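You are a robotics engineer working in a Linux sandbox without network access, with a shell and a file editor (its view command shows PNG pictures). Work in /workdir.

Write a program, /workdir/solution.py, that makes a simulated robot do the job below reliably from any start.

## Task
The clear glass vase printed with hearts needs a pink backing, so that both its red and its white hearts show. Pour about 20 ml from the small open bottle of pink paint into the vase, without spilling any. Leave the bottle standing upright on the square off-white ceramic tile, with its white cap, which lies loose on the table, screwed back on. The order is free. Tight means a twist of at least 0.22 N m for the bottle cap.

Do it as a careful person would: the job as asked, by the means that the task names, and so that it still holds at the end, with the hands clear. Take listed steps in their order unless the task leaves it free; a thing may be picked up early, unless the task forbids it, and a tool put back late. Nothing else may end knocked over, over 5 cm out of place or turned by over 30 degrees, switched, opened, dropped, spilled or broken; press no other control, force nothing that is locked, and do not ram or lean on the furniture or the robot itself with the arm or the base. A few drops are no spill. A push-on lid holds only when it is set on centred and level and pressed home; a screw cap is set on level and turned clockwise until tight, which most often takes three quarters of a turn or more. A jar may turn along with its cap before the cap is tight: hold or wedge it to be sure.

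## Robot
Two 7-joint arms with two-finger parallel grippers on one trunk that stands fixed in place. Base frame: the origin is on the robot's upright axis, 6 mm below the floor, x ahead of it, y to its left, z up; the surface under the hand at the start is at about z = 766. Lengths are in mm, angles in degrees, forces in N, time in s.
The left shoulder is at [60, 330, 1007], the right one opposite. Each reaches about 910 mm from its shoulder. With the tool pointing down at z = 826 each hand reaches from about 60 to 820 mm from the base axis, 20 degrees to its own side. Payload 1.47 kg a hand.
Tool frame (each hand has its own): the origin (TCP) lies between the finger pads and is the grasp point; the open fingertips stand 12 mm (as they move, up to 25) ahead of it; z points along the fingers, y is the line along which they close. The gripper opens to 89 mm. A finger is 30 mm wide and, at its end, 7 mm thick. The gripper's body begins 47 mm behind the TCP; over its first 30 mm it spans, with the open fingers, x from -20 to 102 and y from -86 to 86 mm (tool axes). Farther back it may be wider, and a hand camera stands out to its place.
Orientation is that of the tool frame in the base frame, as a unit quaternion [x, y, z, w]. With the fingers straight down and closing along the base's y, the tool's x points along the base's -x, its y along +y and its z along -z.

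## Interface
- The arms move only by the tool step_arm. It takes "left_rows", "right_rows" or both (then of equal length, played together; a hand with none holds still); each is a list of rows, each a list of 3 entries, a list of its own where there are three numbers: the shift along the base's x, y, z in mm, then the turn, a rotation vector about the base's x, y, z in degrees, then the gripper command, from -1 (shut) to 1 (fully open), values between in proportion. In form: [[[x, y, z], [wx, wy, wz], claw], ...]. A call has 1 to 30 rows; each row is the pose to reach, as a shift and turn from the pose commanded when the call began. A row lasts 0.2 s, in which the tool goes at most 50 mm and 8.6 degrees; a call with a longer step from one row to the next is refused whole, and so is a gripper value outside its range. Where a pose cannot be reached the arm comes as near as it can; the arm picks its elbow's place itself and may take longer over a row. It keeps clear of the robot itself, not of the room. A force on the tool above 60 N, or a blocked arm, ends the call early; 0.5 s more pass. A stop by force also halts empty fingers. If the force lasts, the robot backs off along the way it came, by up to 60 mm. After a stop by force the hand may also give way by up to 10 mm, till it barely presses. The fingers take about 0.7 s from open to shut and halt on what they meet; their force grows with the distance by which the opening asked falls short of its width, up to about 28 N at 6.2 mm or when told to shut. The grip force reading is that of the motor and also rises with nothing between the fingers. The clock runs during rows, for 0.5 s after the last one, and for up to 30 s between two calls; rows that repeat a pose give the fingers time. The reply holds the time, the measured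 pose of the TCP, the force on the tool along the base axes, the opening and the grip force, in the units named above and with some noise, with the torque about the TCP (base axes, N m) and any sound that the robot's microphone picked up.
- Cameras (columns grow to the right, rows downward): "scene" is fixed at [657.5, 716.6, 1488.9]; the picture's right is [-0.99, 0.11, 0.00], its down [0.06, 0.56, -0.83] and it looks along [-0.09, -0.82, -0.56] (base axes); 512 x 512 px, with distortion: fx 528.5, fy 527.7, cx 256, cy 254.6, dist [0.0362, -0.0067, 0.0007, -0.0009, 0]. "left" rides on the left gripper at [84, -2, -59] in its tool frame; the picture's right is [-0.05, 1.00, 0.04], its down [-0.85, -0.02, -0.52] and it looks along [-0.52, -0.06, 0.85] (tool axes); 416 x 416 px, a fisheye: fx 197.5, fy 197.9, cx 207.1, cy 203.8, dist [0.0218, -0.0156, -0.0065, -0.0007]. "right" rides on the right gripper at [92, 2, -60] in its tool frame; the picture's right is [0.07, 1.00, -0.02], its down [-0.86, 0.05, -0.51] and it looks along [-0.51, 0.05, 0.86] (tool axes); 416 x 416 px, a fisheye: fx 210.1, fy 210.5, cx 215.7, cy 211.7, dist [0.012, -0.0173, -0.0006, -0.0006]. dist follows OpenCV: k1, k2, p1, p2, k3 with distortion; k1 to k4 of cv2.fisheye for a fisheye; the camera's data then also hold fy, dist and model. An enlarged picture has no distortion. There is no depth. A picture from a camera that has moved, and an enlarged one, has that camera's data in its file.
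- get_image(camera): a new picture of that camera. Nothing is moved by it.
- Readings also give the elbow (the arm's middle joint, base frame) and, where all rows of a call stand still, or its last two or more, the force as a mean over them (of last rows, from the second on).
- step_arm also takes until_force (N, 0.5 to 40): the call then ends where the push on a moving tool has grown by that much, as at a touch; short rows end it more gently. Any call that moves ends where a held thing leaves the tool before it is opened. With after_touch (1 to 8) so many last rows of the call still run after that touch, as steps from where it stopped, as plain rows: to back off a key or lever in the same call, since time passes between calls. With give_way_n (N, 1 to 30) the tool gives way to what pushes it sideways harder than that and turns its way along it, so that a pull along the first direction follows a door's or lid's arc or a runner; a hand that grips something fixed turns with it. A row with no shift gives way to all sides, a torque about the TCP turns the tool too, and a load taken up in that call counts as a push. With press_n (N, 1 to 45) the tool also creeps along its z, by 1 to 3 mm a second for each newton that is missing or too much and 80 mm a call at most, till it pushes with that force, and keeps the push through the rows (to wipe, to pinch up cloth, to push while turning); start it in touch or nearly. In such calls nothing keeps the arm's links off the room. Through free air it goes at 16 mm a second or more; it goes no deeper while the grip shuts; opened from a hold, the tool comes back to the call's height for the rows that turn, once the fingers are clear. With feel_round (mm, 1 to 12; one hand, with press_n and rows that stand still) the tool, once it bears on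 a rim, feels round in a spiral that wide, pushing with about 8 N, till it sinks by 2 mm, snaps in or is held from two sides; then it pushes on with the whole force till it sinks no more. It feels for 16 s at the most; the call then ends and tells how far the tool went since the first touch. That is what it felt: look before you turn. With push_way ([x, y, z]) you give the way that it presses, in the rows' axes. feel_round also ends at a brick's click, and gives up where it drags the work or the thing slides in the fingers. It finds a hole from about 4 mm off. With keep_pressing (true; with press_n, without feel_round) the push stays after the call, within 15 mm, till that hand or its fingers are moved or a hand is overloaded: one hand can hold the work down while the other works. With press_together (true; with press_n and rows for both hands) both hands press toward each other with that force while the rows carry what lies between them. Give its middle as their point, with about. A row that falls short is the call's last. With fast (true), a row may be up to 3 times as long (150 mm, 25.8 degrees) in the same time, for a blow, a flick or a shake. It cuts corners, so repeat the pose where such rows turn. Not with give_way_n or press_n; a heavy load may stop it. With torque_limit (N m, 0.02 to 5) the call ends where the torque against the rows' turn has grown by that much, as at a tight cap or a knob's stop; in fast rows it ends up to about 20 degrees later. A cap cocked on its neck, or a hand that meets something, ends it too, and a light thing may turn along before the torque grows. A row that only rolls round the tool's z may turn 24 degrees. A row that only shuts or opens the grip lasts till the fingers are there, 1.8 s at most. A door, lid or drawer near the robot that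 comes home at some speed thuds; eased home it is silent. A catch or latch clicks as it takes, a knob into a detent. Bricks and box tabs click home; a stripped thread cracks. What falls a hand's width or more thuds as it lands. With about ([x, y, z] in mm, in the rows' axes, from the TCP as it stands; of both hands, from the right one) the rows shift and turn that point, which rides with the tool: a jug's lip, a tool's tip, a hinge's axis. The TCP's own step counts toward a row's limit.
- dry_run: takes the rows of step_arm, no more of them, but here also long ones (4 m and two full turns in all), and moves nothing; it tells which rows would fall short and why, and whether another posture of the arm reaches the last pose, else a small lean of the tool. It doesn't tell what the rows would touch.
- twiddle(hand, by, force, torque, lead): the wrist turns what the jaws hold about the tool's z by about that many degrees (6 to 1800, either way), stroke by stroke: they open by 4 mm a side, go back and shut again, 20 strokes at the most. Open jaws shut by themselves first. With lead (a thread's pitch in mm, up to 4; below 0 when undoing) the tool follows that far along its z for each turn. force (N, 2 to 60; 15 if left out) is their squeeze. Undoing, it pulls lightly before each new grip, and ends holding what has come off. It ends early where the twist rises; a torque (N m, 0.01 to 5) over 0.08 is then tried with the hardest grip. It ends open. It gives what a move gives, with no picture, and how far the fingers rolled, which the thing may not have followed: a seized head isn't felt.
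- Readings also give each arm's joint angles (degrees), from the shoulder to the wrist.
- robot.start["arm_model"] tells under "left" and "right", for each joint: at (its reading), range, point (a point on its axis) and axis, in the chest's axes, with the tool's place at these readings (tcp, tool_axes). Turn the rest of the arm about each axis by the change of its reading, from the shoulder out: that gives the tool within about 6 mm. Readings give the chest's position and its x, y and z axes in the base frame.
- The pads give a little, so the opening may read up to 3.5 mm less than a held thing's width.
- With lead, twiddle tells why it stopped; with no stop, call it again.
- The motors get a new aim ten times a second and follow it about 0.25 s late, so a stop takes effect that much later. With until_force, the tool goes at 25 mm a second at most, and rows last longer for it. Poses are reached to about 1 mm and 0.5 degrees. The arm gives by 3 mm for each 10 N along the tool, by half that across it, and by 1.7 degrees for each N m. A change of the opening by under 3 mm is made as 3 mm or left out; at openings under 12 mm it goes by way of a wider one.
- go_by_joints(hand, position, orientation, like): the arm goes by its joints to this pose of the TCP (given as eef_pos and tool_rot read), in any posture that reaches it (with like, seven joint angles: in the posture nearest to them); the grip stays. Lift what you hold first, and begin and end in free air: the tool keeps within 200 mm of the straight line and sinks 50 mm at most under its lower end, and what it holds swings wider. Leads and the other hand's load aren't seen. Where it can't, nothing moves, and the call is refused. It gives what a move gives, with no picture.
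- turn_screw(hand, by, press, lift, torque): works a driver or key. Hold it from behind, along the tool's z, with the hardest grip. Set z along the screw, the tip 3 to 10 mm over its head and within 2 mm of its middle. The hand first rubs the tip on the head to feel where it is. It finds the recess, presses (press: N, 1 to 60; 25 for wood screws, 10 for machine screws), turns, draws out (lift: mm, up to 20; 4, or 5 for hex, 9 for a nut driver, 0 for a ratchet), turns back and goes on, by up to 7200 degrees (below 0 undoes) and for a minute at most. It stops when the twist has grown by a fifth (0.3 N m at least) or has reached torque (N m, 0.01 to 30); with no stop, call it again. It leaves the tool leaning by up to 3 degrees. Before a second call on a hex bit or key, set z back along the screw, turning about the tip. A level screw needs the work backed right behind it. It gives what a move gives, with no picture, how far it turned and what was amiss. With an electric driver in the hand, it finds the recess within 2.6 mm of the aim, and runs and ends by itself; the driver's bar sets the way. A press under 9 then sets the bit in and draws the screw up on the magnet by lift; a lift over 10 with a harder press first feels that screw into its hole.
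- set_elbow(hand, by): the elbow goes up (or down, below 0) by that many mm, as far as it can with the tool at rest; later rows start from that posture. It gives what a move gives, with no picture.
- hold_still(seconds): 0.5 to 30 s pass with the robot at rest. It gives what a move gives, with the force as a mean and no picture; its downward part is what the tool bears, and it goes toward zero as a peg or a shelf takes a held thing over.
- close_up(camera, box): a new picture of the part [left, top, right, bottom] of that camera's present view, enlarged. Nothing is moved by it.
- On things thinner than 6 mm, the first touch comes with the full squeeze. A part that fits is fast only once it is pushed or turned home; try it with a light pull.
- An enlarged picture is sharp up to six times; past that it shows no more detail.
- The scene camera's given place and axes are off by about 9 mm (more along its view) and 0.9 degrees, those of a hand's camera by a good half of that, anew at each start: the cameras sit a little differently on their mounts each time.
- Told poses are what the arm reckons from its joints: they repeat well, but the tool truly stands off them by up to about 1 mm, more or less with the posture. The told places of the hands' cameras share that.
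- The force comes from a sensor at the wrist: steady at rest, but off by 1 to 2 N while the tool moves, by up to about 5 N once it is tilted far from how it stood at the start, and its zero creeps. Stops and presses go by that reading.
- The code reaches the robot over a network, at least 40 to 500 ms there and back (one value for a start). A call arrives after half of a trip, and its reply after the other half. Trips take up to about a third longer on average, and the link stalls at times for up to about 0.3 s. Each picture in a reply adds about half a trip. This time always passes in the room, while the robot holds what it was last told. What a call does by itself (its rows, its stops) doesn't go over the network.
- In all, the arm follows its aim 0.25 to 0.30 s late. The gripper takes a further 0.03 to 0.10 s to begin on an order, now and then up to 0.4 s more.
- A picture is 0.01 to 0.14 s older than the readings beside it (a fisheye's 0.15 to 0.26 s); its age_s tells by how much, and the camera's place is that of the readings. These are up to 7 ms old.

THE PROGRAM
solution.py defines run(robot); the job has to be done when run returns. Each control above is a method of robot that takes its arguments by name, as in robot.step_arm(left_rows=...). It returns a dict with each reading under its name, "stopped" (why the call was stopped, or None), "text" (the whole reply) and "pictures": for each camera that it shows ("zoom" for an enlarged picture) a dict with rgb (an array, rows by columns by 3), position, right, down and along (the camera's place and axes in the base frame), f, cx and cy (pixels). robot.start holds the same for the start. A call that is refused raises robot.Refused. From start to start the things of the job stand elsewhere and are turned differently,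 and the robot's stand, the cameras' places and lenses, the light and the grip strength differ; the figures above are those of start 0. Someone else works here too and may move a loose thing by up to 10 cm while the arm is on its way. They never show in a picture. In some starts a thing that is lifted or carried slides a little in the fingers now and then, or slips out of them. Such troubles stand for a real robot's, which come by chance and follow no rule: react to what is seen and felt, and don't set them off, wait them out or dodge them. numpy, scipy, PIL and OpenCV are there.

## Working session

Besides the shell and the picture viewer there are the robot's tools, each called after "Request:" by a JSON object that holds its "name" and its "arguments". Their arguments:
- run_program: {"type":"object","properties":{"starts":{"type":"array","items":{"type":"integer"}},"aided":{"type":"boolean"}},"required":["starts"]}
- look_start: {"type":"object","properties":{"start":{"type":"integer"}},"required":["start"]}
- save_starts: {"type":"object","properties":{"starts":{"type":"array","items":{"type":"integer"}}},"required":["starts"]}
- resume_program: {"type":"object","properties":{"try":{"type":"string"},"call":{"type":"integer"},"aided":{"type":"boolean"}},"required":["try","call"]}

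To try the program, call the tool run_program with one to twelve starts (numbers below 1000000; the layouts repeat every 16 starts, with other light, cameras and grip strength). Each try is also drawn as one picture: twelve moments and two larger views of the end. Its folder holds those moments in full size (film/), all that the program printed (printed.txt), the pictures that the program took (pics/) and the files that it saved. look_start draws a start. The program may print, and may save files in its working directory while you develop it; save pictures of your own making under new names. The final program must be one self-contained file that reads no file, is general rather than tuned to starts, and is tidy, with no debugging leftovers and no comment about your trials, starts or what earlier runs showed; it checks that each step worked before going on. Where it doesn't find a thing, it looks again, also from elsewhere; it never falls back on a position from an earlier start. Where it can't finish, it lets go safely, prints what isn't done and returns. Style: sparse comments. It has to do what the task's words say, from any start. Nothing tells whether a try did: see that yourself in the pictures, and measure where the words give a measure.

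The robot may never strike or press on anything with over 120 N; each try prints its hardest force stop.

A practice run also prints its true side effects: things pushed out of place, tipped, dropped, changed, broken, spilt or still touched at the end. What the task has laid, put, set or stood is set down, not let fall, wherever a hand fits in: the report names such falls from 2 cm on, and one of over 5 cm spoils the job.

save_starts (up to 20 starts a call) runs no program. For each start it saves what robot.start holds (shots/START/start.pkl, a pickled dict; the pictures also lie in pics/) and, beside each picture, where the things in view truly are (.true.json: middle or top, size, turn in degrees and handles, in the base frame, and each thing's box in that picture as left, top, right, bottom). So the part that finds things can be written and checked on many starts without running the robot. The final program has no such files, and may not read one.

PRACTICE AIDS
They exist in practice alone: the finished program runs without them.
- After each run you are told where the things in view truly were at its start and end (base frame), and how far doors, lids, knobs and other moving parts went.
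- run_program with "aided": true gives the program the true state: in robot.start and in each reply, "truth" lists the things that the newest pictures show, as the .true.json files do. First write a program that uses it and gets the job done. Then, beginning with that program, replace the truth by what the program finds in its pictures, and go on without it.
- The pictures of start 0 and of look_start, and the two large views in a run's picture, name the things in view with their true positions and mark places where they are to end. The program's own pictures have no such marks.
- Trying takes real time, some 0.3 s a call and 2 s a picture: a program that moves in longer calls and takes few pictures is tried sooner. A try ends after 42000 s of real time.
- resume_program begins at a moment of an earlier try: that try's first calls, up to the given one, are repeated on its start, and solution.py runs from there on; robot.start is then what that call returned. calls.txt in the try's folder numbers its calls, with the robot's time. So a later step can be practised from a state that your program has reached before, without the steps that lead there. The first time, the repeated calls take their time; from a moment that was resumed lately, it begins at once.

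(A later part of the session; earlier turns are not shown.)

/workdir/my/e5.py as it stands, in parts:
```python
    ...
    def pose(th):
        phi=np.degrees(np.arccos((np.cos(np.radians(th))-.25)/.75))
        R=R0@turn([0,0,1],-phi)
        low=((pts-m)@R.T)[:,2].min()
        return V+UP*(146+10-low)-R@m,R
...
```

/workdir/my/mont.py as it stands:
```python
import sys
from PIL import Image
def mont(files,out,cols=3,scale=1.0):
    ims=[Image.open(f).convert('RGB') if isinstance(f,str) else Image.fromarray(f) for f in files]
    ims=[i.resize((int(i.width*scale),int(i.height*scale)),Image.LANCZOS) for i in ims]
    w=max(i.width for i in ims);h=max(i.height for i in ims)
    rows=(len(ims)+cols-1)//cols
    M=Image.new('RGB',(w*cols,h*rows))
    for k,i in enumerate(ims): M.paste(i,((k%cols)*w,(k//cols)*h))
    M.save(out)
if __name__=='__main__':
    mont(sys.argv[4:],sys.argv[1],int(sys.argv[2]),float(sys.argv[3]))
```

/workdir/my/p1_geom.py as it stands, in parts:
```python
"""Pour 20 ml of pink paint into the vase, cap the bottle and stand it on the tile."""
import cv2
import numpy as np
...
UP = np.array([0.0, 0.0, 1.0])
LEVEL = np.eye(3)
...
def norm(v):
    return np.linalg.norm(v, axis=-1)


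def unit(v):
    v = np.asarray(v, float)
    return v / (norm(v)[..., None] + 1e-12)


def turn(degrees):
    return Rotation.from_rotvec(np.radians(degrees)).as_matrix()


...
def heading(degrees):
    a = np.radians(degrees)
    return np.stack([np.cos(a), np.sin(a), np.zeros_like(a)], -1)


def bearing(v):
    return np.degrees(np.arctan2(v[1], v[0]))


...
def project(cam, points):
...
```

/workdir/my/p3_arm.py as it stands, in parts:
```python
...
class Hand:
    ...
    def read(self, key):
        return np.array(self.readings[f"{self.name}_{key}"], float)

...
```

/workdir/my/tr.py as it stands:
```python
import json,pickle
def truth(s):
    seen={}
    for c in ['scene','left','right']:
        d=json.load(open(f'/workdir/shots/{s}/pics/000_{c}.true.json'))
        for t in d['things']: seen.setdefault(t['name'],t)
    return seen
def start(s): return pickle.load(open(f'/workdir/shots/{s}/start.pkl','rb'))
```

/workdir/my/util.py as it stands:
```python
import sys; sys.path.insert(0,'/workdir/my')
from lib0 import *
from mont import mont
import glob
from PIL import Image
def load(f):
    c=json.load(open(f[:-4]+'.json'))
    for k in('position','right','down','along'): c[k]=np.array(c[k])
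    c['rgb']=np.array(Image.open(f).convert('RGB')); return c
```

```bash
cd /workdir && cat my/e5.py my/pud.py; cat my/lib0.py | head -80; ls runs/011_start96 runs/011_start96/pics | head -100
```

```text
import time
def run(robot):
    b=Bot(robot); t0=time.time()
    for c in('left','right','scene'): b.cam(c)
    T={t['name']:t for t in robot.start['truth']}
    z0=T['paint bottle']['foot_top_z'][0]
    B=np.array(T['paint bottle']['centre'][:2]+[z0]); V=np.array(T['heart print vase']['centre'][:2]+[z0])
    S=np.array([60,-330,1007.])
    yaw=lambda P:np.degrees(np.arctan2(P[1]-S[1],P[0]-S[0]))
    R=tool(yaw(B),30); G=B+UP*52-R[:,2]*6
    yl=np.degrees(np.arctan2(V[1]-330,V[0]-60))-25
    b.joints('left',V-heading(yl)*270+UP*140,tool(yl,30),like=[10,40,0,100,0,-20,0]); print(b.last['left_joint angles'])
    b.joints('right',G-R[:,2]*80+UP*120,R,like=[yaw(B),30,0,120,0,-30,0])
    b.grip('right',0.5)
    b.move('right',G-R[:,2]*80,R)
    b.move('right',G,R,step=15)
    r=b.grip('right',-1)
    p,R=b.pose('right'); m=R.T@(B+UP*83-p); ax=R.T@UP
    b.move('right',G+UP*170,R,step=20)
    if b.last['right_finger_gap']<25: return
    R0=tool(yaw(V),30)
    pts=[[x,y,z] for x in(-15,15) for y in(-24,24) for z in(24,0,-20)]+[[0,y,-47] for y in(-66,66)]
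    e=np.cross(ax,[0,1,0])
    pts+=[m-ax*s+16.5*(np.cos(a)*e+np.sin(a)*np.array([0,1,0])) for s in(83,60,40) for a in np.arange(0,6.28,.4)]
    pts=np.array(pts)
    def pose(th):
        phi=np.degrees(np.arccos((np.cos(np.radians(th))-.25)/.75))
        R=R0@turn([0,0,1],-phi)
        low=((pts-m)@R.T)[:,2].min()
        return V+UP*(146+10-low)-R@m,R
    b.move('right',pose(0)[0]+UP*14,R0,step=20)
    b.zoom('scene',V+UP*10,60); b.zoom('left',V+UP*10,60)
    last=0
    for th in [74,78,80,82,84,86,88,90,92,92,92,50,50,50]:
        b.follow('right',[pose(t) for t in np.linspace(last,th,int(abs(th-last)/4)+2)[1:]]); last=th
        p,R=b.pose('right')
        b.zoom('left',V+UP*10,60)
        r=b.note(robot.hold_still(seconds=1.5))
        print(th,round(np.degrees(np.arccos((R@ax)[2])),1),r['clock'],r['right_mean force'],round(time.time()-t0))
        b.zoom('left',V+UP*10,60)
        b.zoom('right',p+R@m,22)
        b.zoom('left',p+R@m,45)
    b.follow('right',[pose(t) for t in np.linspace(50,0,12)[1:]])
    b.zoom('scene',V+UP*10,60); b.zoom('left',V+UP*10,60)
    p=G+UP*170; R=tool(yaw(B),30)
    b.move('right',p,R)
    b.move('right',p-UP*60,R@turn([0,0,1],-100),ang=7)
    b.move('right',p-UP*60,R@turn([0,0,1],-170),ang=5)
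    b.note(robot.hold_still(seconds=8)); print(time.time()-t0)
    b.zoom('scene',V+UP*10,60); b.zoom('left',V+UP*10,60)
    b.zoom('scene',B,100)
from util import *
def rect(c,C,half=50,step=0.4):
    g=np.arange(-half,half,step); X,Y=np.meshgrid(g,g)
    u=project(c,np.stack([X+C[0],Y+C[1],X*0+C[2]],-1)).astype(np.float32)
    return cv2.remap(c['rgb'],u[...,0],u[...,1],cv2.INTER_LINEAR),np.hypot(X,Y)
def area(c,C,half=50,lim=42):
    im,r=rect(c,C,half); l=np.log(cv2.GaussianBlur(im.astype(np.float32),(0,0),1)+4)
    a=l[...,0]-l[...,1]; b=l[...,2]-l[...,1]
    m=((a>0.22)&(a<0.8)&(b>0.07)&(r<lim)).astype(np.uint8)
    m=cv2.morphologyEx(m,cv2.MORPH_OPEN,cv2.getStructuringElement(2,(7,7)))
    if not m.any(): return 0,im
    h=cv2.convexHull(cv2.findNonZero(m)); cv2.polylines(im,[h],True,(0,0,255),1)
    return cv2.contourArea(h)*.16/100,im
if __name__=='__main__':
    fs=sorted(glob.glob('../runs/009_start3/pics/*zoom.png'))
    g=[fs[2+4*i:6+4*i] for i in range(14)]; C=[805,-98,756+14]; out=[]
    for th,f in zip([74,78,80,82,84,86,88,90,92,92,92,50,50,50],g):
        a0,_=area(load(f[0]),C); a1,im=area(load(f[1]),C); print(th,round(a0,1),round(a1,1))
    print([round(area(load(f),C,70,60)[0],1) for f in fs[-5:-1]], area(load(fs[-1]),[615,-165,759],90,60)[0])
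    f=sorted(glob.glob('../runs/006_start3/pics/*zoom.png'))[-1]
    print(area(load(f),[605,-155,759],120,85)[0])
import numpy as np, cv2, json, pickle
from scipy.spatial.transform import Rotation as Rot
UP=np.array([0,0,1.0])
def unit(v):
    v=np.asarray(v,float); return v/np.linalg.norm(v,axis=-1,keepdims=True)
def turn(axis,deg): return Rot.from_rotvec(unit(axis)*np.radians(deg)).as_matrix()
def rotvec(R): return np.degrees(Rot.from_matrix(R).as_rotvec())
def heading(d): return np.array([np.cos(np.radians(d)),np.sin(np.radians(d)),0])
def tool(yaw,dip):
    "fingers toward yaw, dip below level; camera on top"
    h=heading(yaw); c,s=np.cos(np.radians(dip)),np.sin(np.radians(dip))
    z=c*h-s*UP; x=s*h+c*UP
    return np.column_stack([x,np.cross(z,x),z])
class Bot:
    def __init__(s,robot):
        s.r=robot; s.last=dict(robot.start); s.claw={h:(1 if robot.start[h+'_gripper_force']<5 else -1) for h in('left','right')}
    def note(s,r):
        s.last.update(r); 
        if r.get('stopped'): print('STOP',r['stopped'])
        return r
    def pose(s,h): return np.array(s.last[h+'_eef_pos']),Rot.from_quat(s.last[h+'_tool_rot']).as_matrix()
    def rows(s,h,poses,p0,R0,claw): return [[(p-p0).tolist(),rotvec(R@R0.T).tolist(),claw] for p,R in poses]
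    def follow(s,h,poses,**kw):
        p0,R0=s.pose(h)
        for i in range(0,len(poses),18):
            part=poses[i:i+18]
            r=s.note(s.r.step_arm(**{h+'_rows':s.rows(h,part,p0,R0,s.claw[h])},**kw))
            if r['stopped']: break
            p0,R0=part[-1]
        return r
    def move(s,h,p,R=None,step=40,ang=7,**kw):
        p0,R0=s.pose(h); p=np.array(p,float)
        if R is None: R=R0
        w=rotvec(R@R0.T); n=int(max(1,np.ceil(np.linalg.norm(p-p0)/step),np.ceil(np.linalg.norm(w)/ang)))
        r=s.follow(h,[(p0+(p-p0)*k/n,Rot.from_rotvec(np.radians(w*k/n)).as_matrix()@R0) for k in range(1,n+1)],**kw)
        p1,R1=s.pose(h)
        e=np.linalg.norm(p1-p),np.linalg.norm(rotvec(R@R1.T))
        if e[0]>2 or e[1]>1.5: print('MISS',h,np.round(e,1),np.round(p),s.last[h+'_joint angles'])
        return r
    def grip(s,h,c):
        s.claw[h]=c
        return s.note(s.r.step_arm(**{h+'_rows':[[[0,0,0],[0,0,0],c]]*2}))
    def joints(s,h,p,R,like=None):
        kw={} if like is None else {'like':list(like)}
        return s.note(s.r.go_by_joints(hand=h,position=list(map(float,p)),orientation=Rot.from_matrix(R).as_quat().tolist(),**kw))
    def pic(s,c): return s.r.get_image(camera=c)['pictures'][c]
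    def cam(s,c):
        st=s.r.start; d=dict(st['pictures'][c]) if c in st['pictures'] else None
        if not hasattr(s,'cams'): s.cams={}
        if c not in s.cams:
            if d is None: d=s.pic(c); st=s.last
            s.cams[c]=(d,None if c=='scene' else (np.array(st[c+'_eef_pos']),Rot.from_quat(st[c+'_tool_rot']).as_matrix()))
        d,ref=s.cams[c]; d=dict(d)
        if ref is not None:
            p,R=s.pose(c); D=R@ref[1].T
            d['position']=p+D@(d['position']-ref[0])
            for k in('right','down','along'): d[k]=D@d[k]
        return d
    def zoom(s,c,P,half):
        d=s.cam(c); u=project(d,P); k=d['f']*half/np.linalg.norm(np.array(P)-d['position'])
        n=d['rgb'].shape[0]; k=min(k,n/2-1); u=np.clip(u,k,n-k)
        r=s.r.close_up(camera=c,box=[int(round(v)) for v in(u[0]-k,u[1]-k,u[0]+k,u[1]+k)])
        s.truth=r.get('truth')
        return r['pictures']['zoom']
def project(c,P):
    q=(np.asarray(P,float)-c['position'])@np.array([c['right'],c['down'],c['along']]).T
    m=c.get('model')
    if m=='fisheye':
        r=np.hypot(q[...,0],q[...,1])+1e-9; t=np.arctan2(r,q[...,2]); k=c['dist']
        td=t*(1+k[0]*t**2+k[1]*t**4+k[2]*t**6+k[3]*t**8); x,y=q[...,0]*td/r,q[...,1]*td/r
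    else:
        x,y=q[...,0]/q[...,2],q[...,1]/q[...,2]
        if m:
            k1,k2,p1,p2,k3=c['dist']; r=x*x+y*y; g=1+k1*r+k2*r*r+k3*r**3
            x,y=x*g+2*p1*x*y+p2*(r+2*x*x),y*g+p1*(r+2*y*y)+2*p2*x*y
    return np.stack([c['f']*x+c['cx'],c.get('fy',c['f'])*y+c['cy']],-1)
runs/011_start96:
calls.txt
film
film.png
log.pkl
pics
printed.txt
solution.py

runs/011_start96/pics:
000_left.json
000_left.png
000_right.json
000_right.png
000_scene.json
000_scene.png
001_zoom.json
001_zoom.png
002_zoom.json
002_zoom.png
003_zoom.json
003_zoom.png
004_zoom.json
004_zoom.png
008_left.json
008_left.png
009_zoom.json
009_zoom.png
010_zoom.json
010_zoom.png
011_zoom.json
011_zoom.png
012_right.json
012_right.png
013_zoom.json
013_zoom.png
014_zoom.json
014_zoom.png
015_zoom.json
015_zoom.png
016_scene.json
016_scene.png
020_right.json
020_right.png
021_zoom.json
021_zoom.png
025_zoom.json
025_zoom.png
029_zoom.json
029_zoom.png
031_zoom.json
031_zoom.png
035_zoom.json
035_zoom.png
039_zoom.json
039_zoom.png
040_zoom.json
040_zoom.png
041_zoom.json
041_zoom.png
042_zoom.json
042_zoom.png
043_scene.json
043_scene.png
050_zoom.json
050_zoom.png
051_zoom.json
051_zoom.png
057_zoom.json
057_zoom.png
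059_scene.json
059_scene.png
061_right.json
061_right.png
062_zoom.json
062_zoom.png
064_zoom.json
064_zoom.png
069_zoom.json
069_zoom.png
077_zoom.json
077_zoom.png
078_zoom.json
078_zoom.png
079_zoom.json
079_zoom.png
085_zoom.json
085_zoom.png
086_zoom.json
086_zoom.png
097_zoom.json
097_zoom.png
099_right.json
099_right.png
102_right.json
102_right.png
107_right.json
107_right.png
108_scene.json
108_scene.png
```

View /workdir/start0/pics/000_scene.png

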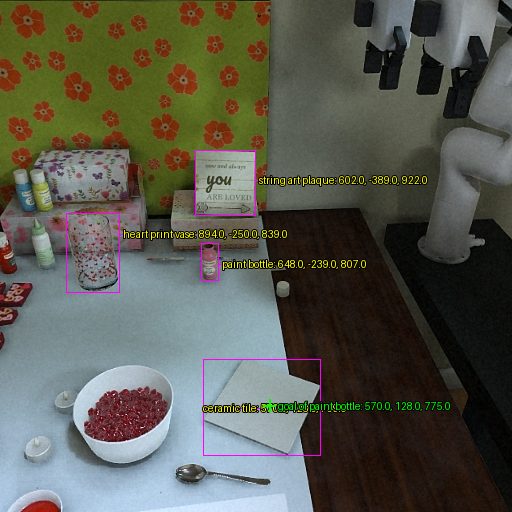

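```bash
cd /workdir/my && cat > logs.py <<'EOF'
import pickle,glob,sys
sys.path.insert(0,'/workdir/my')
import numpy as np, cv2
from mont import mont
def runs(pat='*'):
    for f in sorted(glob.glob(f'/workdir/runs/{pat}/log.pkl')):
        st,log=pickle.load(open(f,'rb')); yield f.split('/')[-2],st,log
def label(im,t):
    im=np.ascontiguousarray(im).copy(); cv2.putText(im,t,(4,16),0,0.5,(0,255,0),1); return im
EOF
python -c "
from logs import *
for n,st,log in runs('011_start96'):
    ims=[label(cv2.resize(e['pic']['rgb'],(416,416)),e['tag']+' '+e['cam']) for e in log]
    print(len(ims))
    mont(ims[:20],'a.png',5,0.75); mont(ims[20:],'b.png',5,0.75)
"
```

```text
42
```

View /workdir/my/a.png

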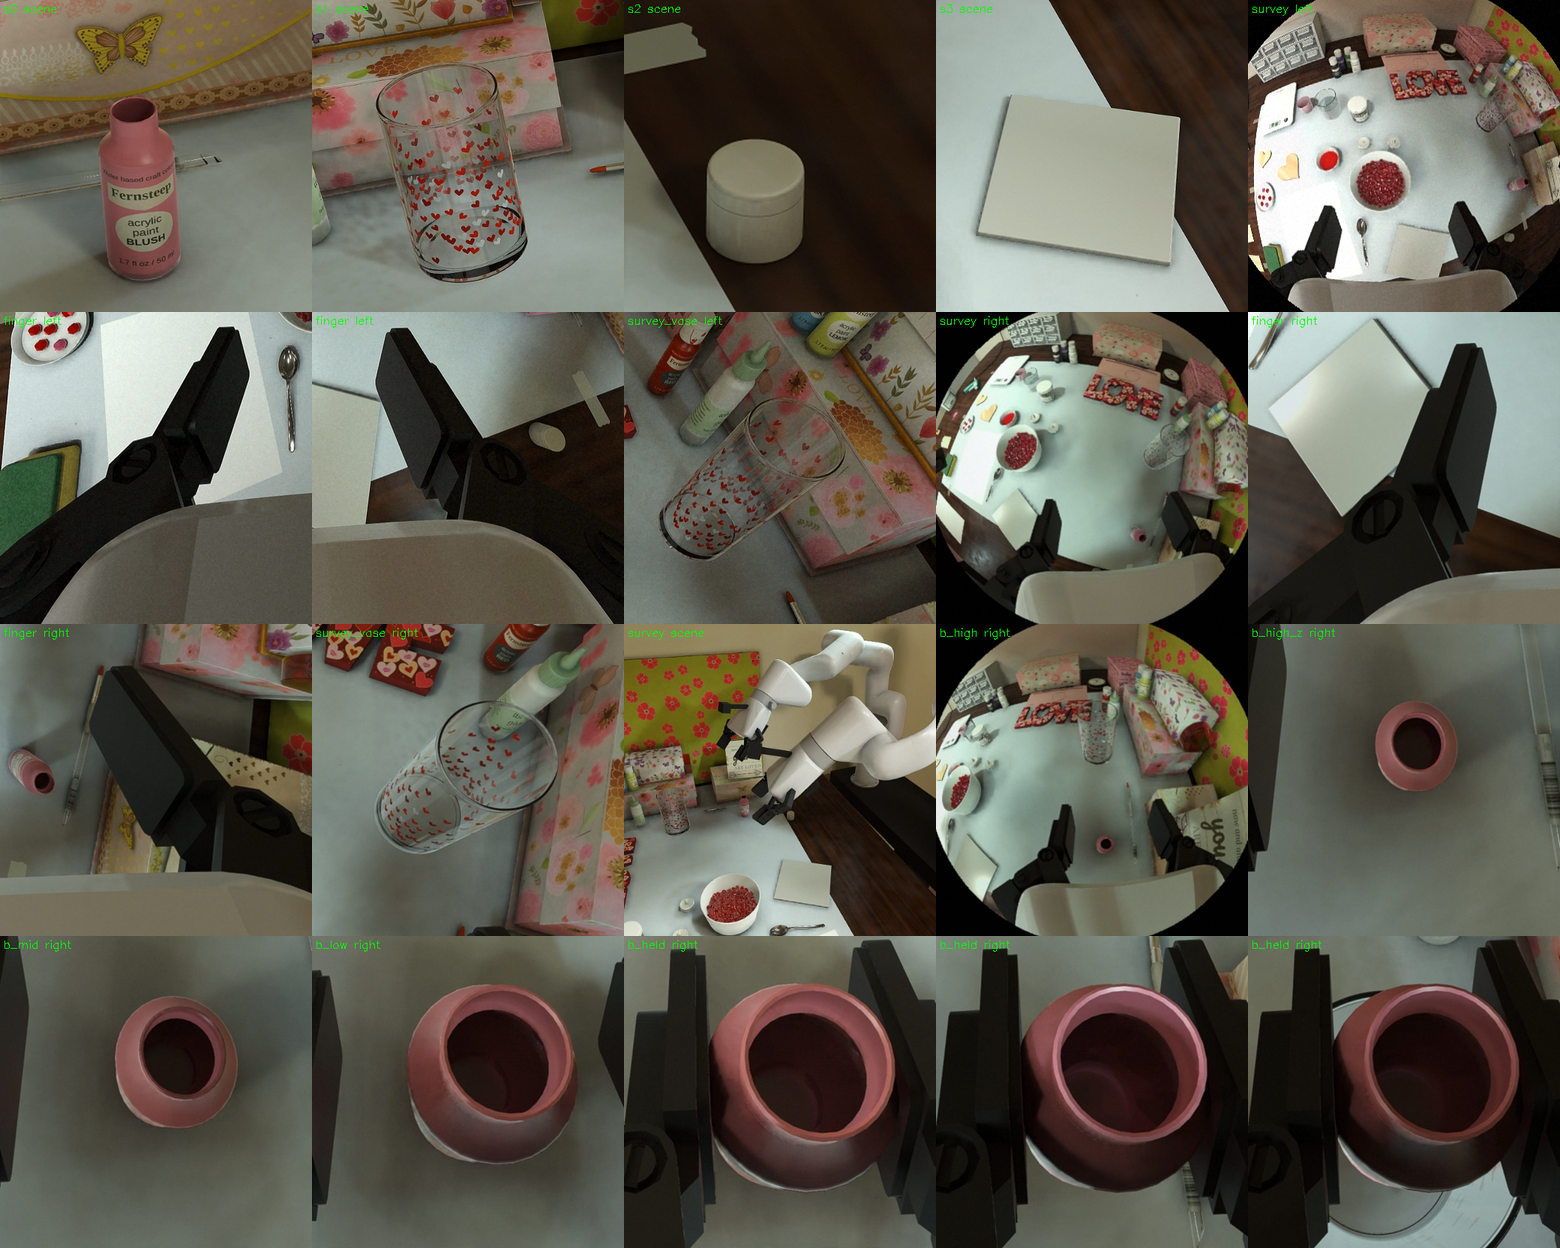

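View /workdir/my/b.png

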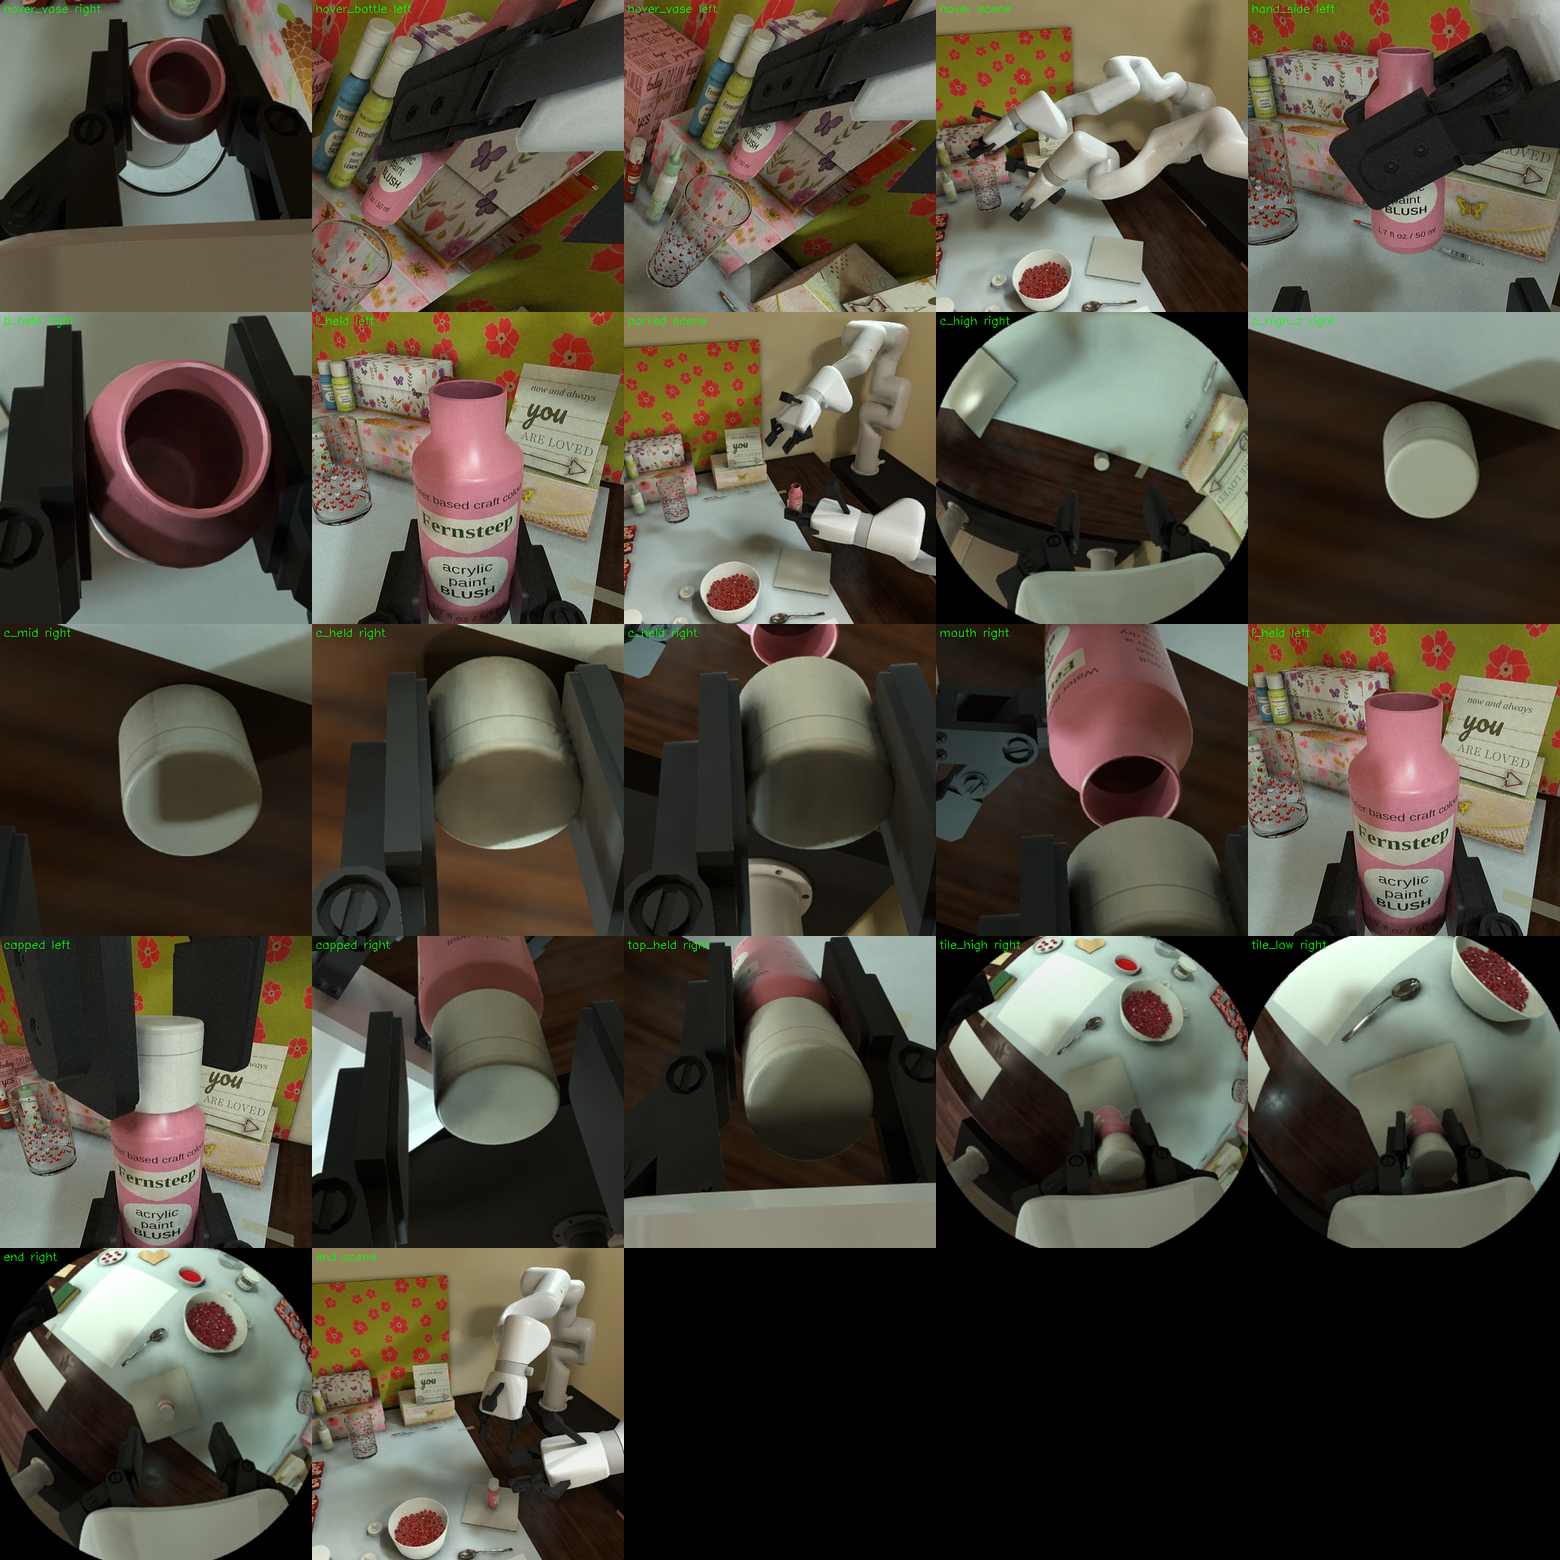

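```bash
cd /workdir/my && python - <<'EOF'
from tr import *
for s in range(0,36):
    T=truth(s)
    print(s,[ (T[n].get('size'),) for n in ('paint bottle','heart print vase','bottle cap','ceramic tile') if n in T])
print(truth(3)['paint bottle'],truth(3)['ceramic tile'])
EOF
python - <<'EOF'
import sys; sys.path.insert(0,'/workdir/my')
from logs import *
ims=[]
for n,st,log in runs('011_start9[6-9]'):
    ims+=[label(e['pic']['rgb'],n+e['cam']) for e in log if e['tag']=='finger']
    print({k:v for k,v in log[0]['pic'].items() if k!='rgb'})
mont([(255*(i/255.)**0.6).astype(np.uint8) for i in ims[:12]],'/workdir/my/a.png',4,0.9)
EOF
```

```text
0 [([33.0, 33.0, 83.0],), ([85.0, 85.0, 146.0],), ([150.0, 150.0, 6.0],)]
1 [([33.0, 33.0, 83.0],), ([85.0, 85.0, 146.0],), ([27.0, 27.0, 24.0],), ([150.0, 150.0, 6.0],)]
2 [([33.0, 33.0, 83.0],), ([85.0, 85.0, 146.0],), ([27.0, 27.0, 24.0],), ([150.0, 150.0, 6.0],)]
3 [([33.0, 33.0, 83.0],), ([85.0, 85.0, 146.0],), ([150.0, 150.0, 6.0],)]
4 [([33.0, 33.0, 83.0],), ([85.0, 85.0, 146.0],), ([27.0, 27.0, 24.0],), ([150.0, 150.0, 6.0],)]
5 [([33.0, 33.0, 83.0],), ([85.0, 85.0, 146.0],), ([27.0, 27.0, 24.0],), ([150.0, 150.0, 6.0],)]
6 [([33.0, 33.0, 83.0],), ([85.0, 85.0, 146.0],), ([27.0, 27.0, 24.0],), ([150.0, 150.0, 6.0],)]
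7 [([33.0, 33.0, 83.0],), ([85.0, 85.0, 146.0],), ([150.0, 150.0, 6.0],)]
8 [([33.0, 33.0, 83.0],), ([85.0, 85.0, 146.0],), ([27.0, 27.0, 24.0],), ([150.0, 150.0, 6.0],)]
9 [([33.0, 33.0, 83.0],), ([85.0, 85.0, 146.0],), ([27.0, 27.0, 24.0],), ([150.0, 150.0, 6.0],)]
10 [([33.0, 33.0, 83.0],), ([85.0, 85.0, 146.0],), ([27.0, 27.0, 24.0],), ([150.0, 150.0, 6.0],)]
11 [([33.0, 33.0, 83.0],), ([85.0, 85.0, 146.0],), ([150.0, 150.0, 6.0],)]
12 [([33.0, 33.0, 83.0],), ([85.0, 85.0, 146.0],), ([27.0, 27.0, 24.0],), ([150.0, 150.0, 6.0],)]
13 [([33.0, 33.0, 83.0],), ([85.0, 85.0, 146.0],), ([150.0, 150.0, 6.0],)]
14 [([33.0, 33.0, 83.0],), ([85.0, 85.0, 146.0],), ([150.0, 150.0, 6.0],)]
15 [([33.0, 33.0, 83.0],), ([85.0, 85.0, 146.0],), ([150.0, 150.0, 6.0],)]
16 [([33.0, 33.0, 83.0],), ([85.0, 85.0, 146.0],), ([150.0, 150.0, 6.0],)]
17 [([33.0, 33.0, 83.0],), ([85.0, 85.0, 146.0],), ([27.0, 27.0, 24.0],), ([150.0, 150.0, 6.0],)]
18 [([33.0, 33.0, 83.0],), ([85.0, 85.0, 146.0],), ([150.0, 150.0, 6.0],)]
19 [([33.0, 33.0, 83.0],), ([85.0, 85.0, 146.0],), ([150.0, 150.0, 6.0],)]
20 [([33.0, 33.0, 83.0],), ([85.0, 85.0, 146.0],), ([27.0, 27.0, 24.0],), ([150.0, 150.0, 6.0],)]
21 [([33.0, 33.0, 83.0],), ([85.0, 85.0, 146.0],), ([150.0, 150.0, 6.0],)]
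22 [([33.0, 33.0, 83.0],), ([85.0, 85.0, 146.0],), ([150.0, 150.0, 6.0],)]
23 [([33.0, 33.0, 83.0],), ([85.0, 85.0, 146.0],), ([150.0, 150.0, 6.0],)]
24 [([33.0, 33.0, 83.0],), ([85.0, 85.0, 146.0],), ([150.0, 150.0, 6.0],)]
25 [([33.0, 33.0, 83.0],), ([85.0, 85.0, 146.0],), ([27.0, 27.0, 24.0],), ([150.0, 150.0, 6.0],)]
26 [([33.0, 33.0, 83.0],), ([85.0, 85.0, 146.0],), ([27.0, 27.0, 24.0],), ([150.0, 150.0, 6.0],)]
27 [([33.0, 33.0, 83.0],), ([85.0, 85.0, 146.0],), ([150.0, 150.0, 6.0],)]
28 [([33.0, 33.0, 83.0],), ([85.0, 85.0, 146.0],), ([150.0, 150.0, 6.0],)]
29 [([33.0, 33.0, 83.0],), ([85.0, 85.0, 146.0],), ([27.0, 27.0, 24.0],), ([150.0, 150.0, 6.0],)]
30 [([33.0, 33.0, 83.0],), ([85.0, 85.0, 146.0],), ([150.0, 150.0, 6.0],)]
31 [([33.0, 33.0, 83.0],), ([85.0, 85.0, 146.0],), ([150.0, 150.0, 6.0],)]
32 [([33.0, 33.0, 83.0],), ([85.0, 85.0, 146.0],), ([27.0, 27.0, 24.0],), ([150.0, 150.0, 6.0],)]
33 [([33.0, 33.0, 83.0],), ([85.0, 85.0, 146.0],), ([27.0, 27.0, 24.0],), ([150.0, 150.0, 6.0],)]
34 [([33.0, 33.0, 83.0],), ([85.0, 85.0, 146.0],), ([27.0, 27.0, 24.0],), ([150.0, 150.0, 6.0],)]
35 [([33.0, 33.0, 83.0],), ([85.0, 85.0, 146.0],), ([27.0, 27.0, 24.0],), ([150.0, 150.0, 6.0],)]
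{'name': 'paint bottle', 'centre': [625.0, -165.0, 797.0], 'size': [33.0, 33.0, 83.0], 'yaw': 160.0, 'tilt': 0, 'foot_top_z': [756.0, 839.0], 'box': [193, 339, 216, 387]} {'name': 'ceramic tile', 'centre': [598.0, 48.0, 759.0], 'size': [150.0, 150.0, 6.0], 'yaw': 115.0, 'tilt': 0, 'foot_top_z': [756.0, 762.0], 'box': [236, 400, 372, 515]}
{'position': array([ 857.7,  680.6, 1479.9]), 'right': array([-0.9398,  0.3416,  0.    ]), 'down': array([ 0.1866,  0.5132, -0.8377]), 'along': array([-0.2862, -0.7873, -0.5461]), 'f': 4198.2, 'cx': 684.7, 'cy': 66.9, 'age_s': 0.105}
{'position': array([ 914.3, -377.1, 1668.6]), 'right': array([0.5647, 0.8253, 0.    ]), 'down': array([ 0.6941, -0.4749, -0.541 ]), 'along': array([-0.4465,  0.3055, -0.841 ]), 'f': 3432.6, 'cx': -245.9, 'cy': -486.4, 'age_s': 0.024}
{'position': array([ 798.7,  461.3, 1536.5]), 'right': array([-0.9515,  0.3078,  0.    ]), 'down': array([ 0.1911,  0.5907, -0.7839]), 'along': array([-0.2413, -0.7459, -0.6209]), 'f': 3931.5, 'cx': 124.1, 'cy': -31.3, 'age_s': 0.088}
{'position': array([1032.6,   44.4, 1637.6]), 'right': array([-0.171 ,  0.9853,  0.    ]), 'down': array([ 0.7911,  0.1373, -0.5961]), 'along': array([-0.5873, -0.102 , -0.8029]), 'f': 3484.2, 'cx': 766.6, 'cy': -300.2, 'age_s': 0.019}
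```

View /workdir/my/a.png

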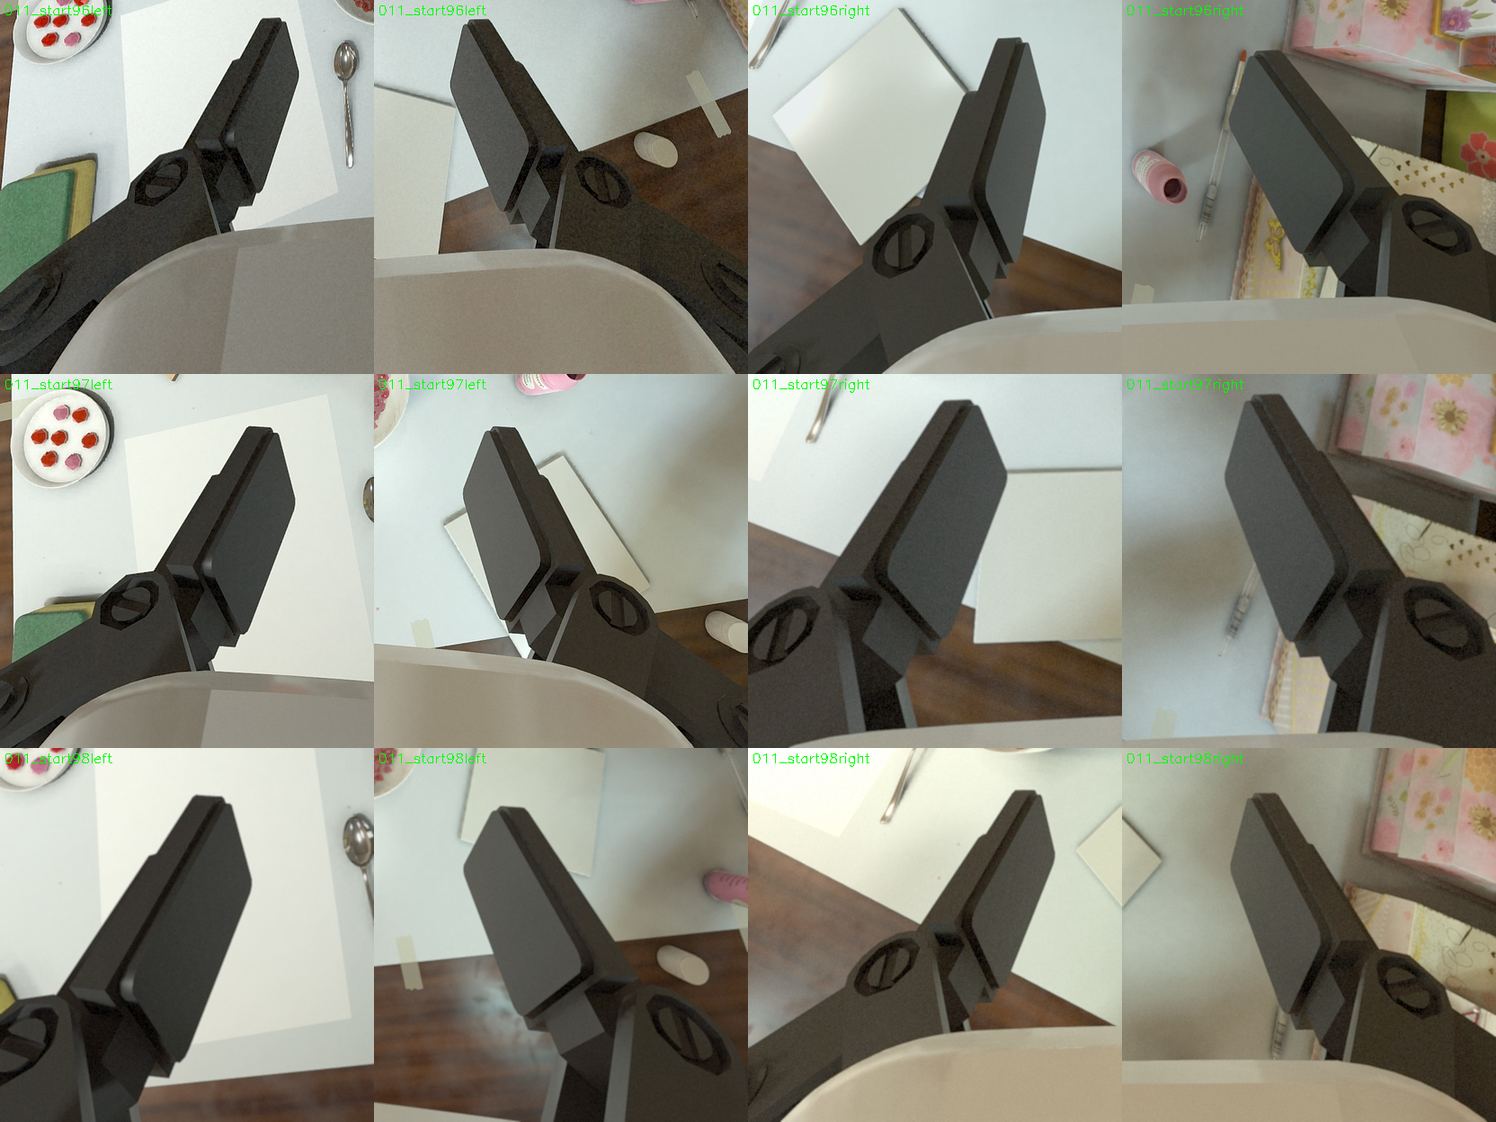

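```bash
cd /workdir/my && cat > p2a_fit.py <<'EOF'


# ---------------------------------------------------------------- outlines

class Pose:
    """Place of a thing's foot, its axes, its size against the usual one, and how well it was seen."""

    def __init__(self, p, R=LEVEL, size=1.0, match=0.0):
        self.p, self.R, self.size, self.match = np.array(p, float), R, size, match

    @property
    def axis(self):
        return self.R[:, 2]

    def at(self, height):
        return self.p + self.axis * height * self.size

    def carried(self, p, R):
        return Pose(p + R @ self.p, R @ self.R, self.size, self.match)

    def within(self, p, R):
        return self.carried(-R.T @ p, R.T)


def strokes(lines, spacing):
    """Cut lines into short strokes, each a pair of points."""
    parts = [np.zeros((0, 2, 3))]
    for a, b in np.array(lines, float).reshape(-1, 2, 3):
        points = np.linspace(a, b, int(norm(b - a) / spacing) + 2)
        parts.append(np.stack([points[:-1], points[1:]], 1))
    return np.concatenate(parts)


class Edged:
    def __init__(self, lines, spacing, height=0.0):
        self.strokes, self.height = strokes(lines, spacing), height
        self.extent = norm(self.strokes).max()

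    def outline(self, eye):
        return self.strokes


class Round:
    """A body of revolution: profile and extra rings as (height, radius)."""

    def __init__(self, profile, rings):
        self.h, self.r = np.array([(0, 0), *profile, (profile[-1][0], 0)], float).T
        self.rings = rings
        self.height, self.radius = self.h[-1], self.r.max()
        self.extent = np.hypot(self.height / 2, self.radius)

    def outline(self, eye):
        angles = bearing(eye) + np.arange(0, 360, 9.0)
        arcs = np.stack([heading(angles - 4.5), heading(angles + 4.5)], 1)
        dh, dr = np.diff(self.h), np.diff(self.r)
        across, offset = dh * norm(eye[:2]), dh * self.r[1:] + dr * (eye[2] - self.h[1:])
        facing = np.outer(across, heading(angles - bearing(eye))[:, 0]) > offset[:, None]
        parts = [arcs * r + UP * h for h, r in self.rings]
        for h, r, below, above in zip(self.h[1:], self.r[1:], facing, facing[1:]):
            if (h, r) not in self.rings:
                parts.append(arcs[below != above] * r + UP * h)
        for i in np.flatnonzero(abs(offset) < across):
            for side in (-1, 1):
                out = heading(bearing(eye) + side * np.degrees(np.arccos(offset[i] / across[i])))
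                parts.append(strokes([out * self.r[k] + UP * self.h[k] for k in (i, i + 1)], self.height / 16))
        parts = np.concatenate(parts)
        middles = parts.mean(1)
        rays = middles + unit(eye - middles) * np.linspace(0.05, 2, 24)[:, None, None] * self.extent
        inside = norm(rays[..., :2]) < np.interp(rays[..., 2], self.h[1:-1], self.r[1:-1], 0, 0) - 0.2
        return parts[~inside.any(0)]


BOTTLE = Round([(0, 15.0), (2, 16.5), (62, 16.5), (70.5, 11.2), (83, 11.2)], [(83, 11.2), (83, 10.0)])
CAP = Round([(0, 13.5), (23, 13.5), (24, 12.5)], [(23.6, 13.1)])
VASE = Round([(0, 41.0), (146, 42.5)], [(146, 42.5), (146, 40.0)])
CORNERS = heading(np.arange(45.0, 406, 90)) * 106 + UP * 5
TILE = Edged(list(zip(CORNERS, CORNERS[1:])), 12, height=6.0)
FINGERS = Edged([np.multiply(line, [1, side, 1]) for side in (-1, 1) for line in (
    [(-11, 44.4, 11.5), (11, 44.4, 11.5)], [(-15, 44.4, -26), (-15, 44.4, 8)],
    [(15, 51.4, 1), (15, 51.4, 9)], [(15, 52.9, -26), (15, 52.9, -4)],
    [(14, 47, 11), (14, 51, 11)])], 2)


class View(dict):
    """A picture with its camera's data."""

    @cached_property
    def tone(self):
        return cv2.GaussianBlur(np.log(self["rgb"] + np.float32(12)), (0, 0), 0.8)

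    @cached_property
    def edges(self):
        """Each pixel's edge as a vector at twice its angle, of length 1 where it is distinct."""
        gx, gy = cv2.Scharr(self.tone, -1, 1, 0) / 32, cv2.Scharr(self.tone, -1, 0, 1) / 32
        xx, xy, yy = (gx * gx).sum(-1), (gx * gy).sum(-1), (gy * gy).sum(-1)
        grain = 8 * np.quantile(xx + yy, 0.25) + 3e-5
        return (np.dstack([yy - xx, -2 * xy]) / (xx + yy + grain)[..., None]).astype(np.float32)


def sample(image, pixels):
    return cv2.remap(image, np.clip(pixels, -9, 9999).astype(np.float32), None, cv2.INTER_LINEAR)


def agreement(edges, pixels):
    """How well the picture's edges run along the strokes, for each of many outlines."""
    dx, dy = np.moveaxis(pixels[:, :, 1] - pixels[:, :, 0], -1, 0)
    length = np.hypot(dx, dy) + 1e-6
    seen = sample(edges, (pixels[:, :, 0] + pixels[:, :, 1]) / 2)
    return ((seen[..., 0] * (dx * dx - dy * dy) + seen[..., 1] * 2 * dx * dy) / length).sum(1) / length.sum(1)


def fit(shape, views, guess, shift, tilt=0.0, spin=0.0, grow=0.0):
    """The pose within these bounds of the guess whose outline follows the edges best."""
    rng = np.random.default_rng(0)
    bounds = np.r_[np.ones(3) * shift, tilt, tilt, spin, grow]

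    def placed(tries):
        change = tries * bounds
        R, size = guess.R @ turn(change[:, 3:6]), guess.size * (1 + change[:, 6])
        return guess.p + change[:, :3] + (guess.axis - R[:, :, 2]) * 0.7 * shape.height, R, size

    best, tries = np.zeros((1, 7)), rng.uniform(-1, 1, (2500, 7))
    for fineness in 0.8 ** np.arange(24):
        (p0,), (R0,), _ = placed(best[:1])
        p, R, size = placed(tries)
        match = 0
        for view in views:
            eye = R0.T @ (view["position"] - p0)
            reach = view["f"] * bounds[:3].max() / norm(eye - UP * shape.height / 2)
            edges = cv2.GaussianBlur(view.edges, (0, 0), np.clip(reach / 18 * fineness, 1.2, 14))
            points = shape.outline(eye).reshape(-1, 3) @ (R * size[:, None, None]).transpose(0, 2, 1) + p[:, None]
            match = match + agreement(edges, project(view, points).reshape(len(p), -1, 2, 2)) / len(views)
        order = np.argsort(-match * (1 - 0.01 * (tries ** 2).sum(1)))[:40]
        found = Pose(p[order[0]], R[order[0]], size[order[0]], match[order[0]])
        best = tries[order]
        a, b, c = best[rng.integers(0, 40, (3, 260))]
        bred = a + (b - c) * rng.uniform(0, 1, (260, 1)) + rng.normal(0, 0.1 * fineness, (260, 7))
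        tries = np.vstack([best, np.clip(bred, -1, 1)])
    return found
EOF
sed -i 's/^import cv2$/from functools import cached_property\n\nimport cv2/' p1_geom.py
cat > vis.py <<'EOF'
import sys,time; sys.path.insert(0,'/workdir/my')
from logs import *
import os
for f in ('p1_geom.py','p2a_fit.py','p2b_find.py'):
    if os.path.exists('/workdir/my/'+f): exec(open('/workdir/my/'+f).read())
np.set_printoptions(precision=1,suppress=True,linewidth=170)
def draw(shape,view,pose,im=None,col=(0,255,0),g=0.7):
    if im is None: im=(255*(view['rgb']/255.)**g).astype(np.uint8)
    o=shape.outline(pose.R.T@(view['position']-pose.p))
    u=project(view,(o*pose.size)@pose.R.T+pose.p)
    for a,b in u:
        m=a+(b-a)*.3; n=a+(b-a)*.7
        cv2.line(im,tuple(int(v) for v in np.round(m*16)),tuple(int(v) for v in np.round(n*16)),col,1,cv2.LINE_AA,4)
    return im
def tpose(t):
    return Pose(t['centre'][:2]+[t['centre'][2]-t['size'][2]/2],turn(UP*t['yaw']) if t['size'][0]==150 else LEVEL)
EOF
cat > t1.py <<'EOF'
from vis import *
ims=[]; D=[]
for n,st,log in runs():
    for h in('left','right'):
        es=[e for e in log if e['tag']=='finger' and e['cam']==h]
        if not es: continue
        p,R,g=es[0]['hands'][h]; vs=[View(e['pic']) for e in es]
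        t=time.time(); f=fit(FINGERS,vs,Pose(p,R),16)
        d=R.T@(p-f.p); D.append(d); print(n,h,g,d,round(f.match*2,2),round(time.time()-t,2))
        ims+=[draw(FINGERS,v,f) for v in vs]
print(np.mean(D,0),np.std(D,0))
mont(ims[:6],'a.png',3,1.2)
EOF
python t1.py
```

```text
010_start100 left 88.8 [-9.2 -0.8 12.4] 0.75 0.32
010_start100 right 88.8 [3.6 1.5 5. ] 0.73 0.3
010_start105 left 88.7 [-7.4 -3.6  6.1] 0.58 0.3
010_start105 right 88.7 [ 1.   4.9 -2.4] 0.78 0.27
011_start101 left 88.8 [  8.9   1.9 -12.1] 0.87 0.32
011_start101 right 88.8 [2.  5.2 0. ] 0.85 0.29
011_start102 left 88.7 [-1.3  2.7 -3.5] 0.9 0.28
011_start102 right 88.7 [ 4.1  4.8 -1.4] 0.78 0.27
011_start103 left 89.0 [-4.6  2.4 -6.9] 0.76 0.29
011_start103 right 89.0 [ 2.1 -4.8 -4. ] 0.73 0.3
011_start104 left 88.8 [ 1.  -1.8 -2.6] 0.89 0.25
011_start104 right 88.8 [-1.2  2.8  6.8] 0.88 0.24
011_start96 left 88.7 [  3.2   0.1 -12.5] 0.84 0.25
011_start96 right 88.7 [ 1.3 -7.  -3.6] 0.57 0.26
011_start97 left 88.9 [ 5.5 -1.8 -7.5] 0.87 0.23
011_start97 right 88.9 [-13.    2.2   5.2] 0.7 0.24
011_start98 left 88.8 [-8.   1.5  8.4] 0.74 0.26
011_start98 right 88.8 [ 1.1 -3.6 -2.1] 0.81 0.27
011_start99 left 88.8 [-1.8  0.2 -3.7] 0.89 0.25
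011_start99 right 88.8 [-3.6 -3.   2.9] 0.74 0.26
[-0.8  0.2 -0.8] [5.3 3.3 6.5]
```

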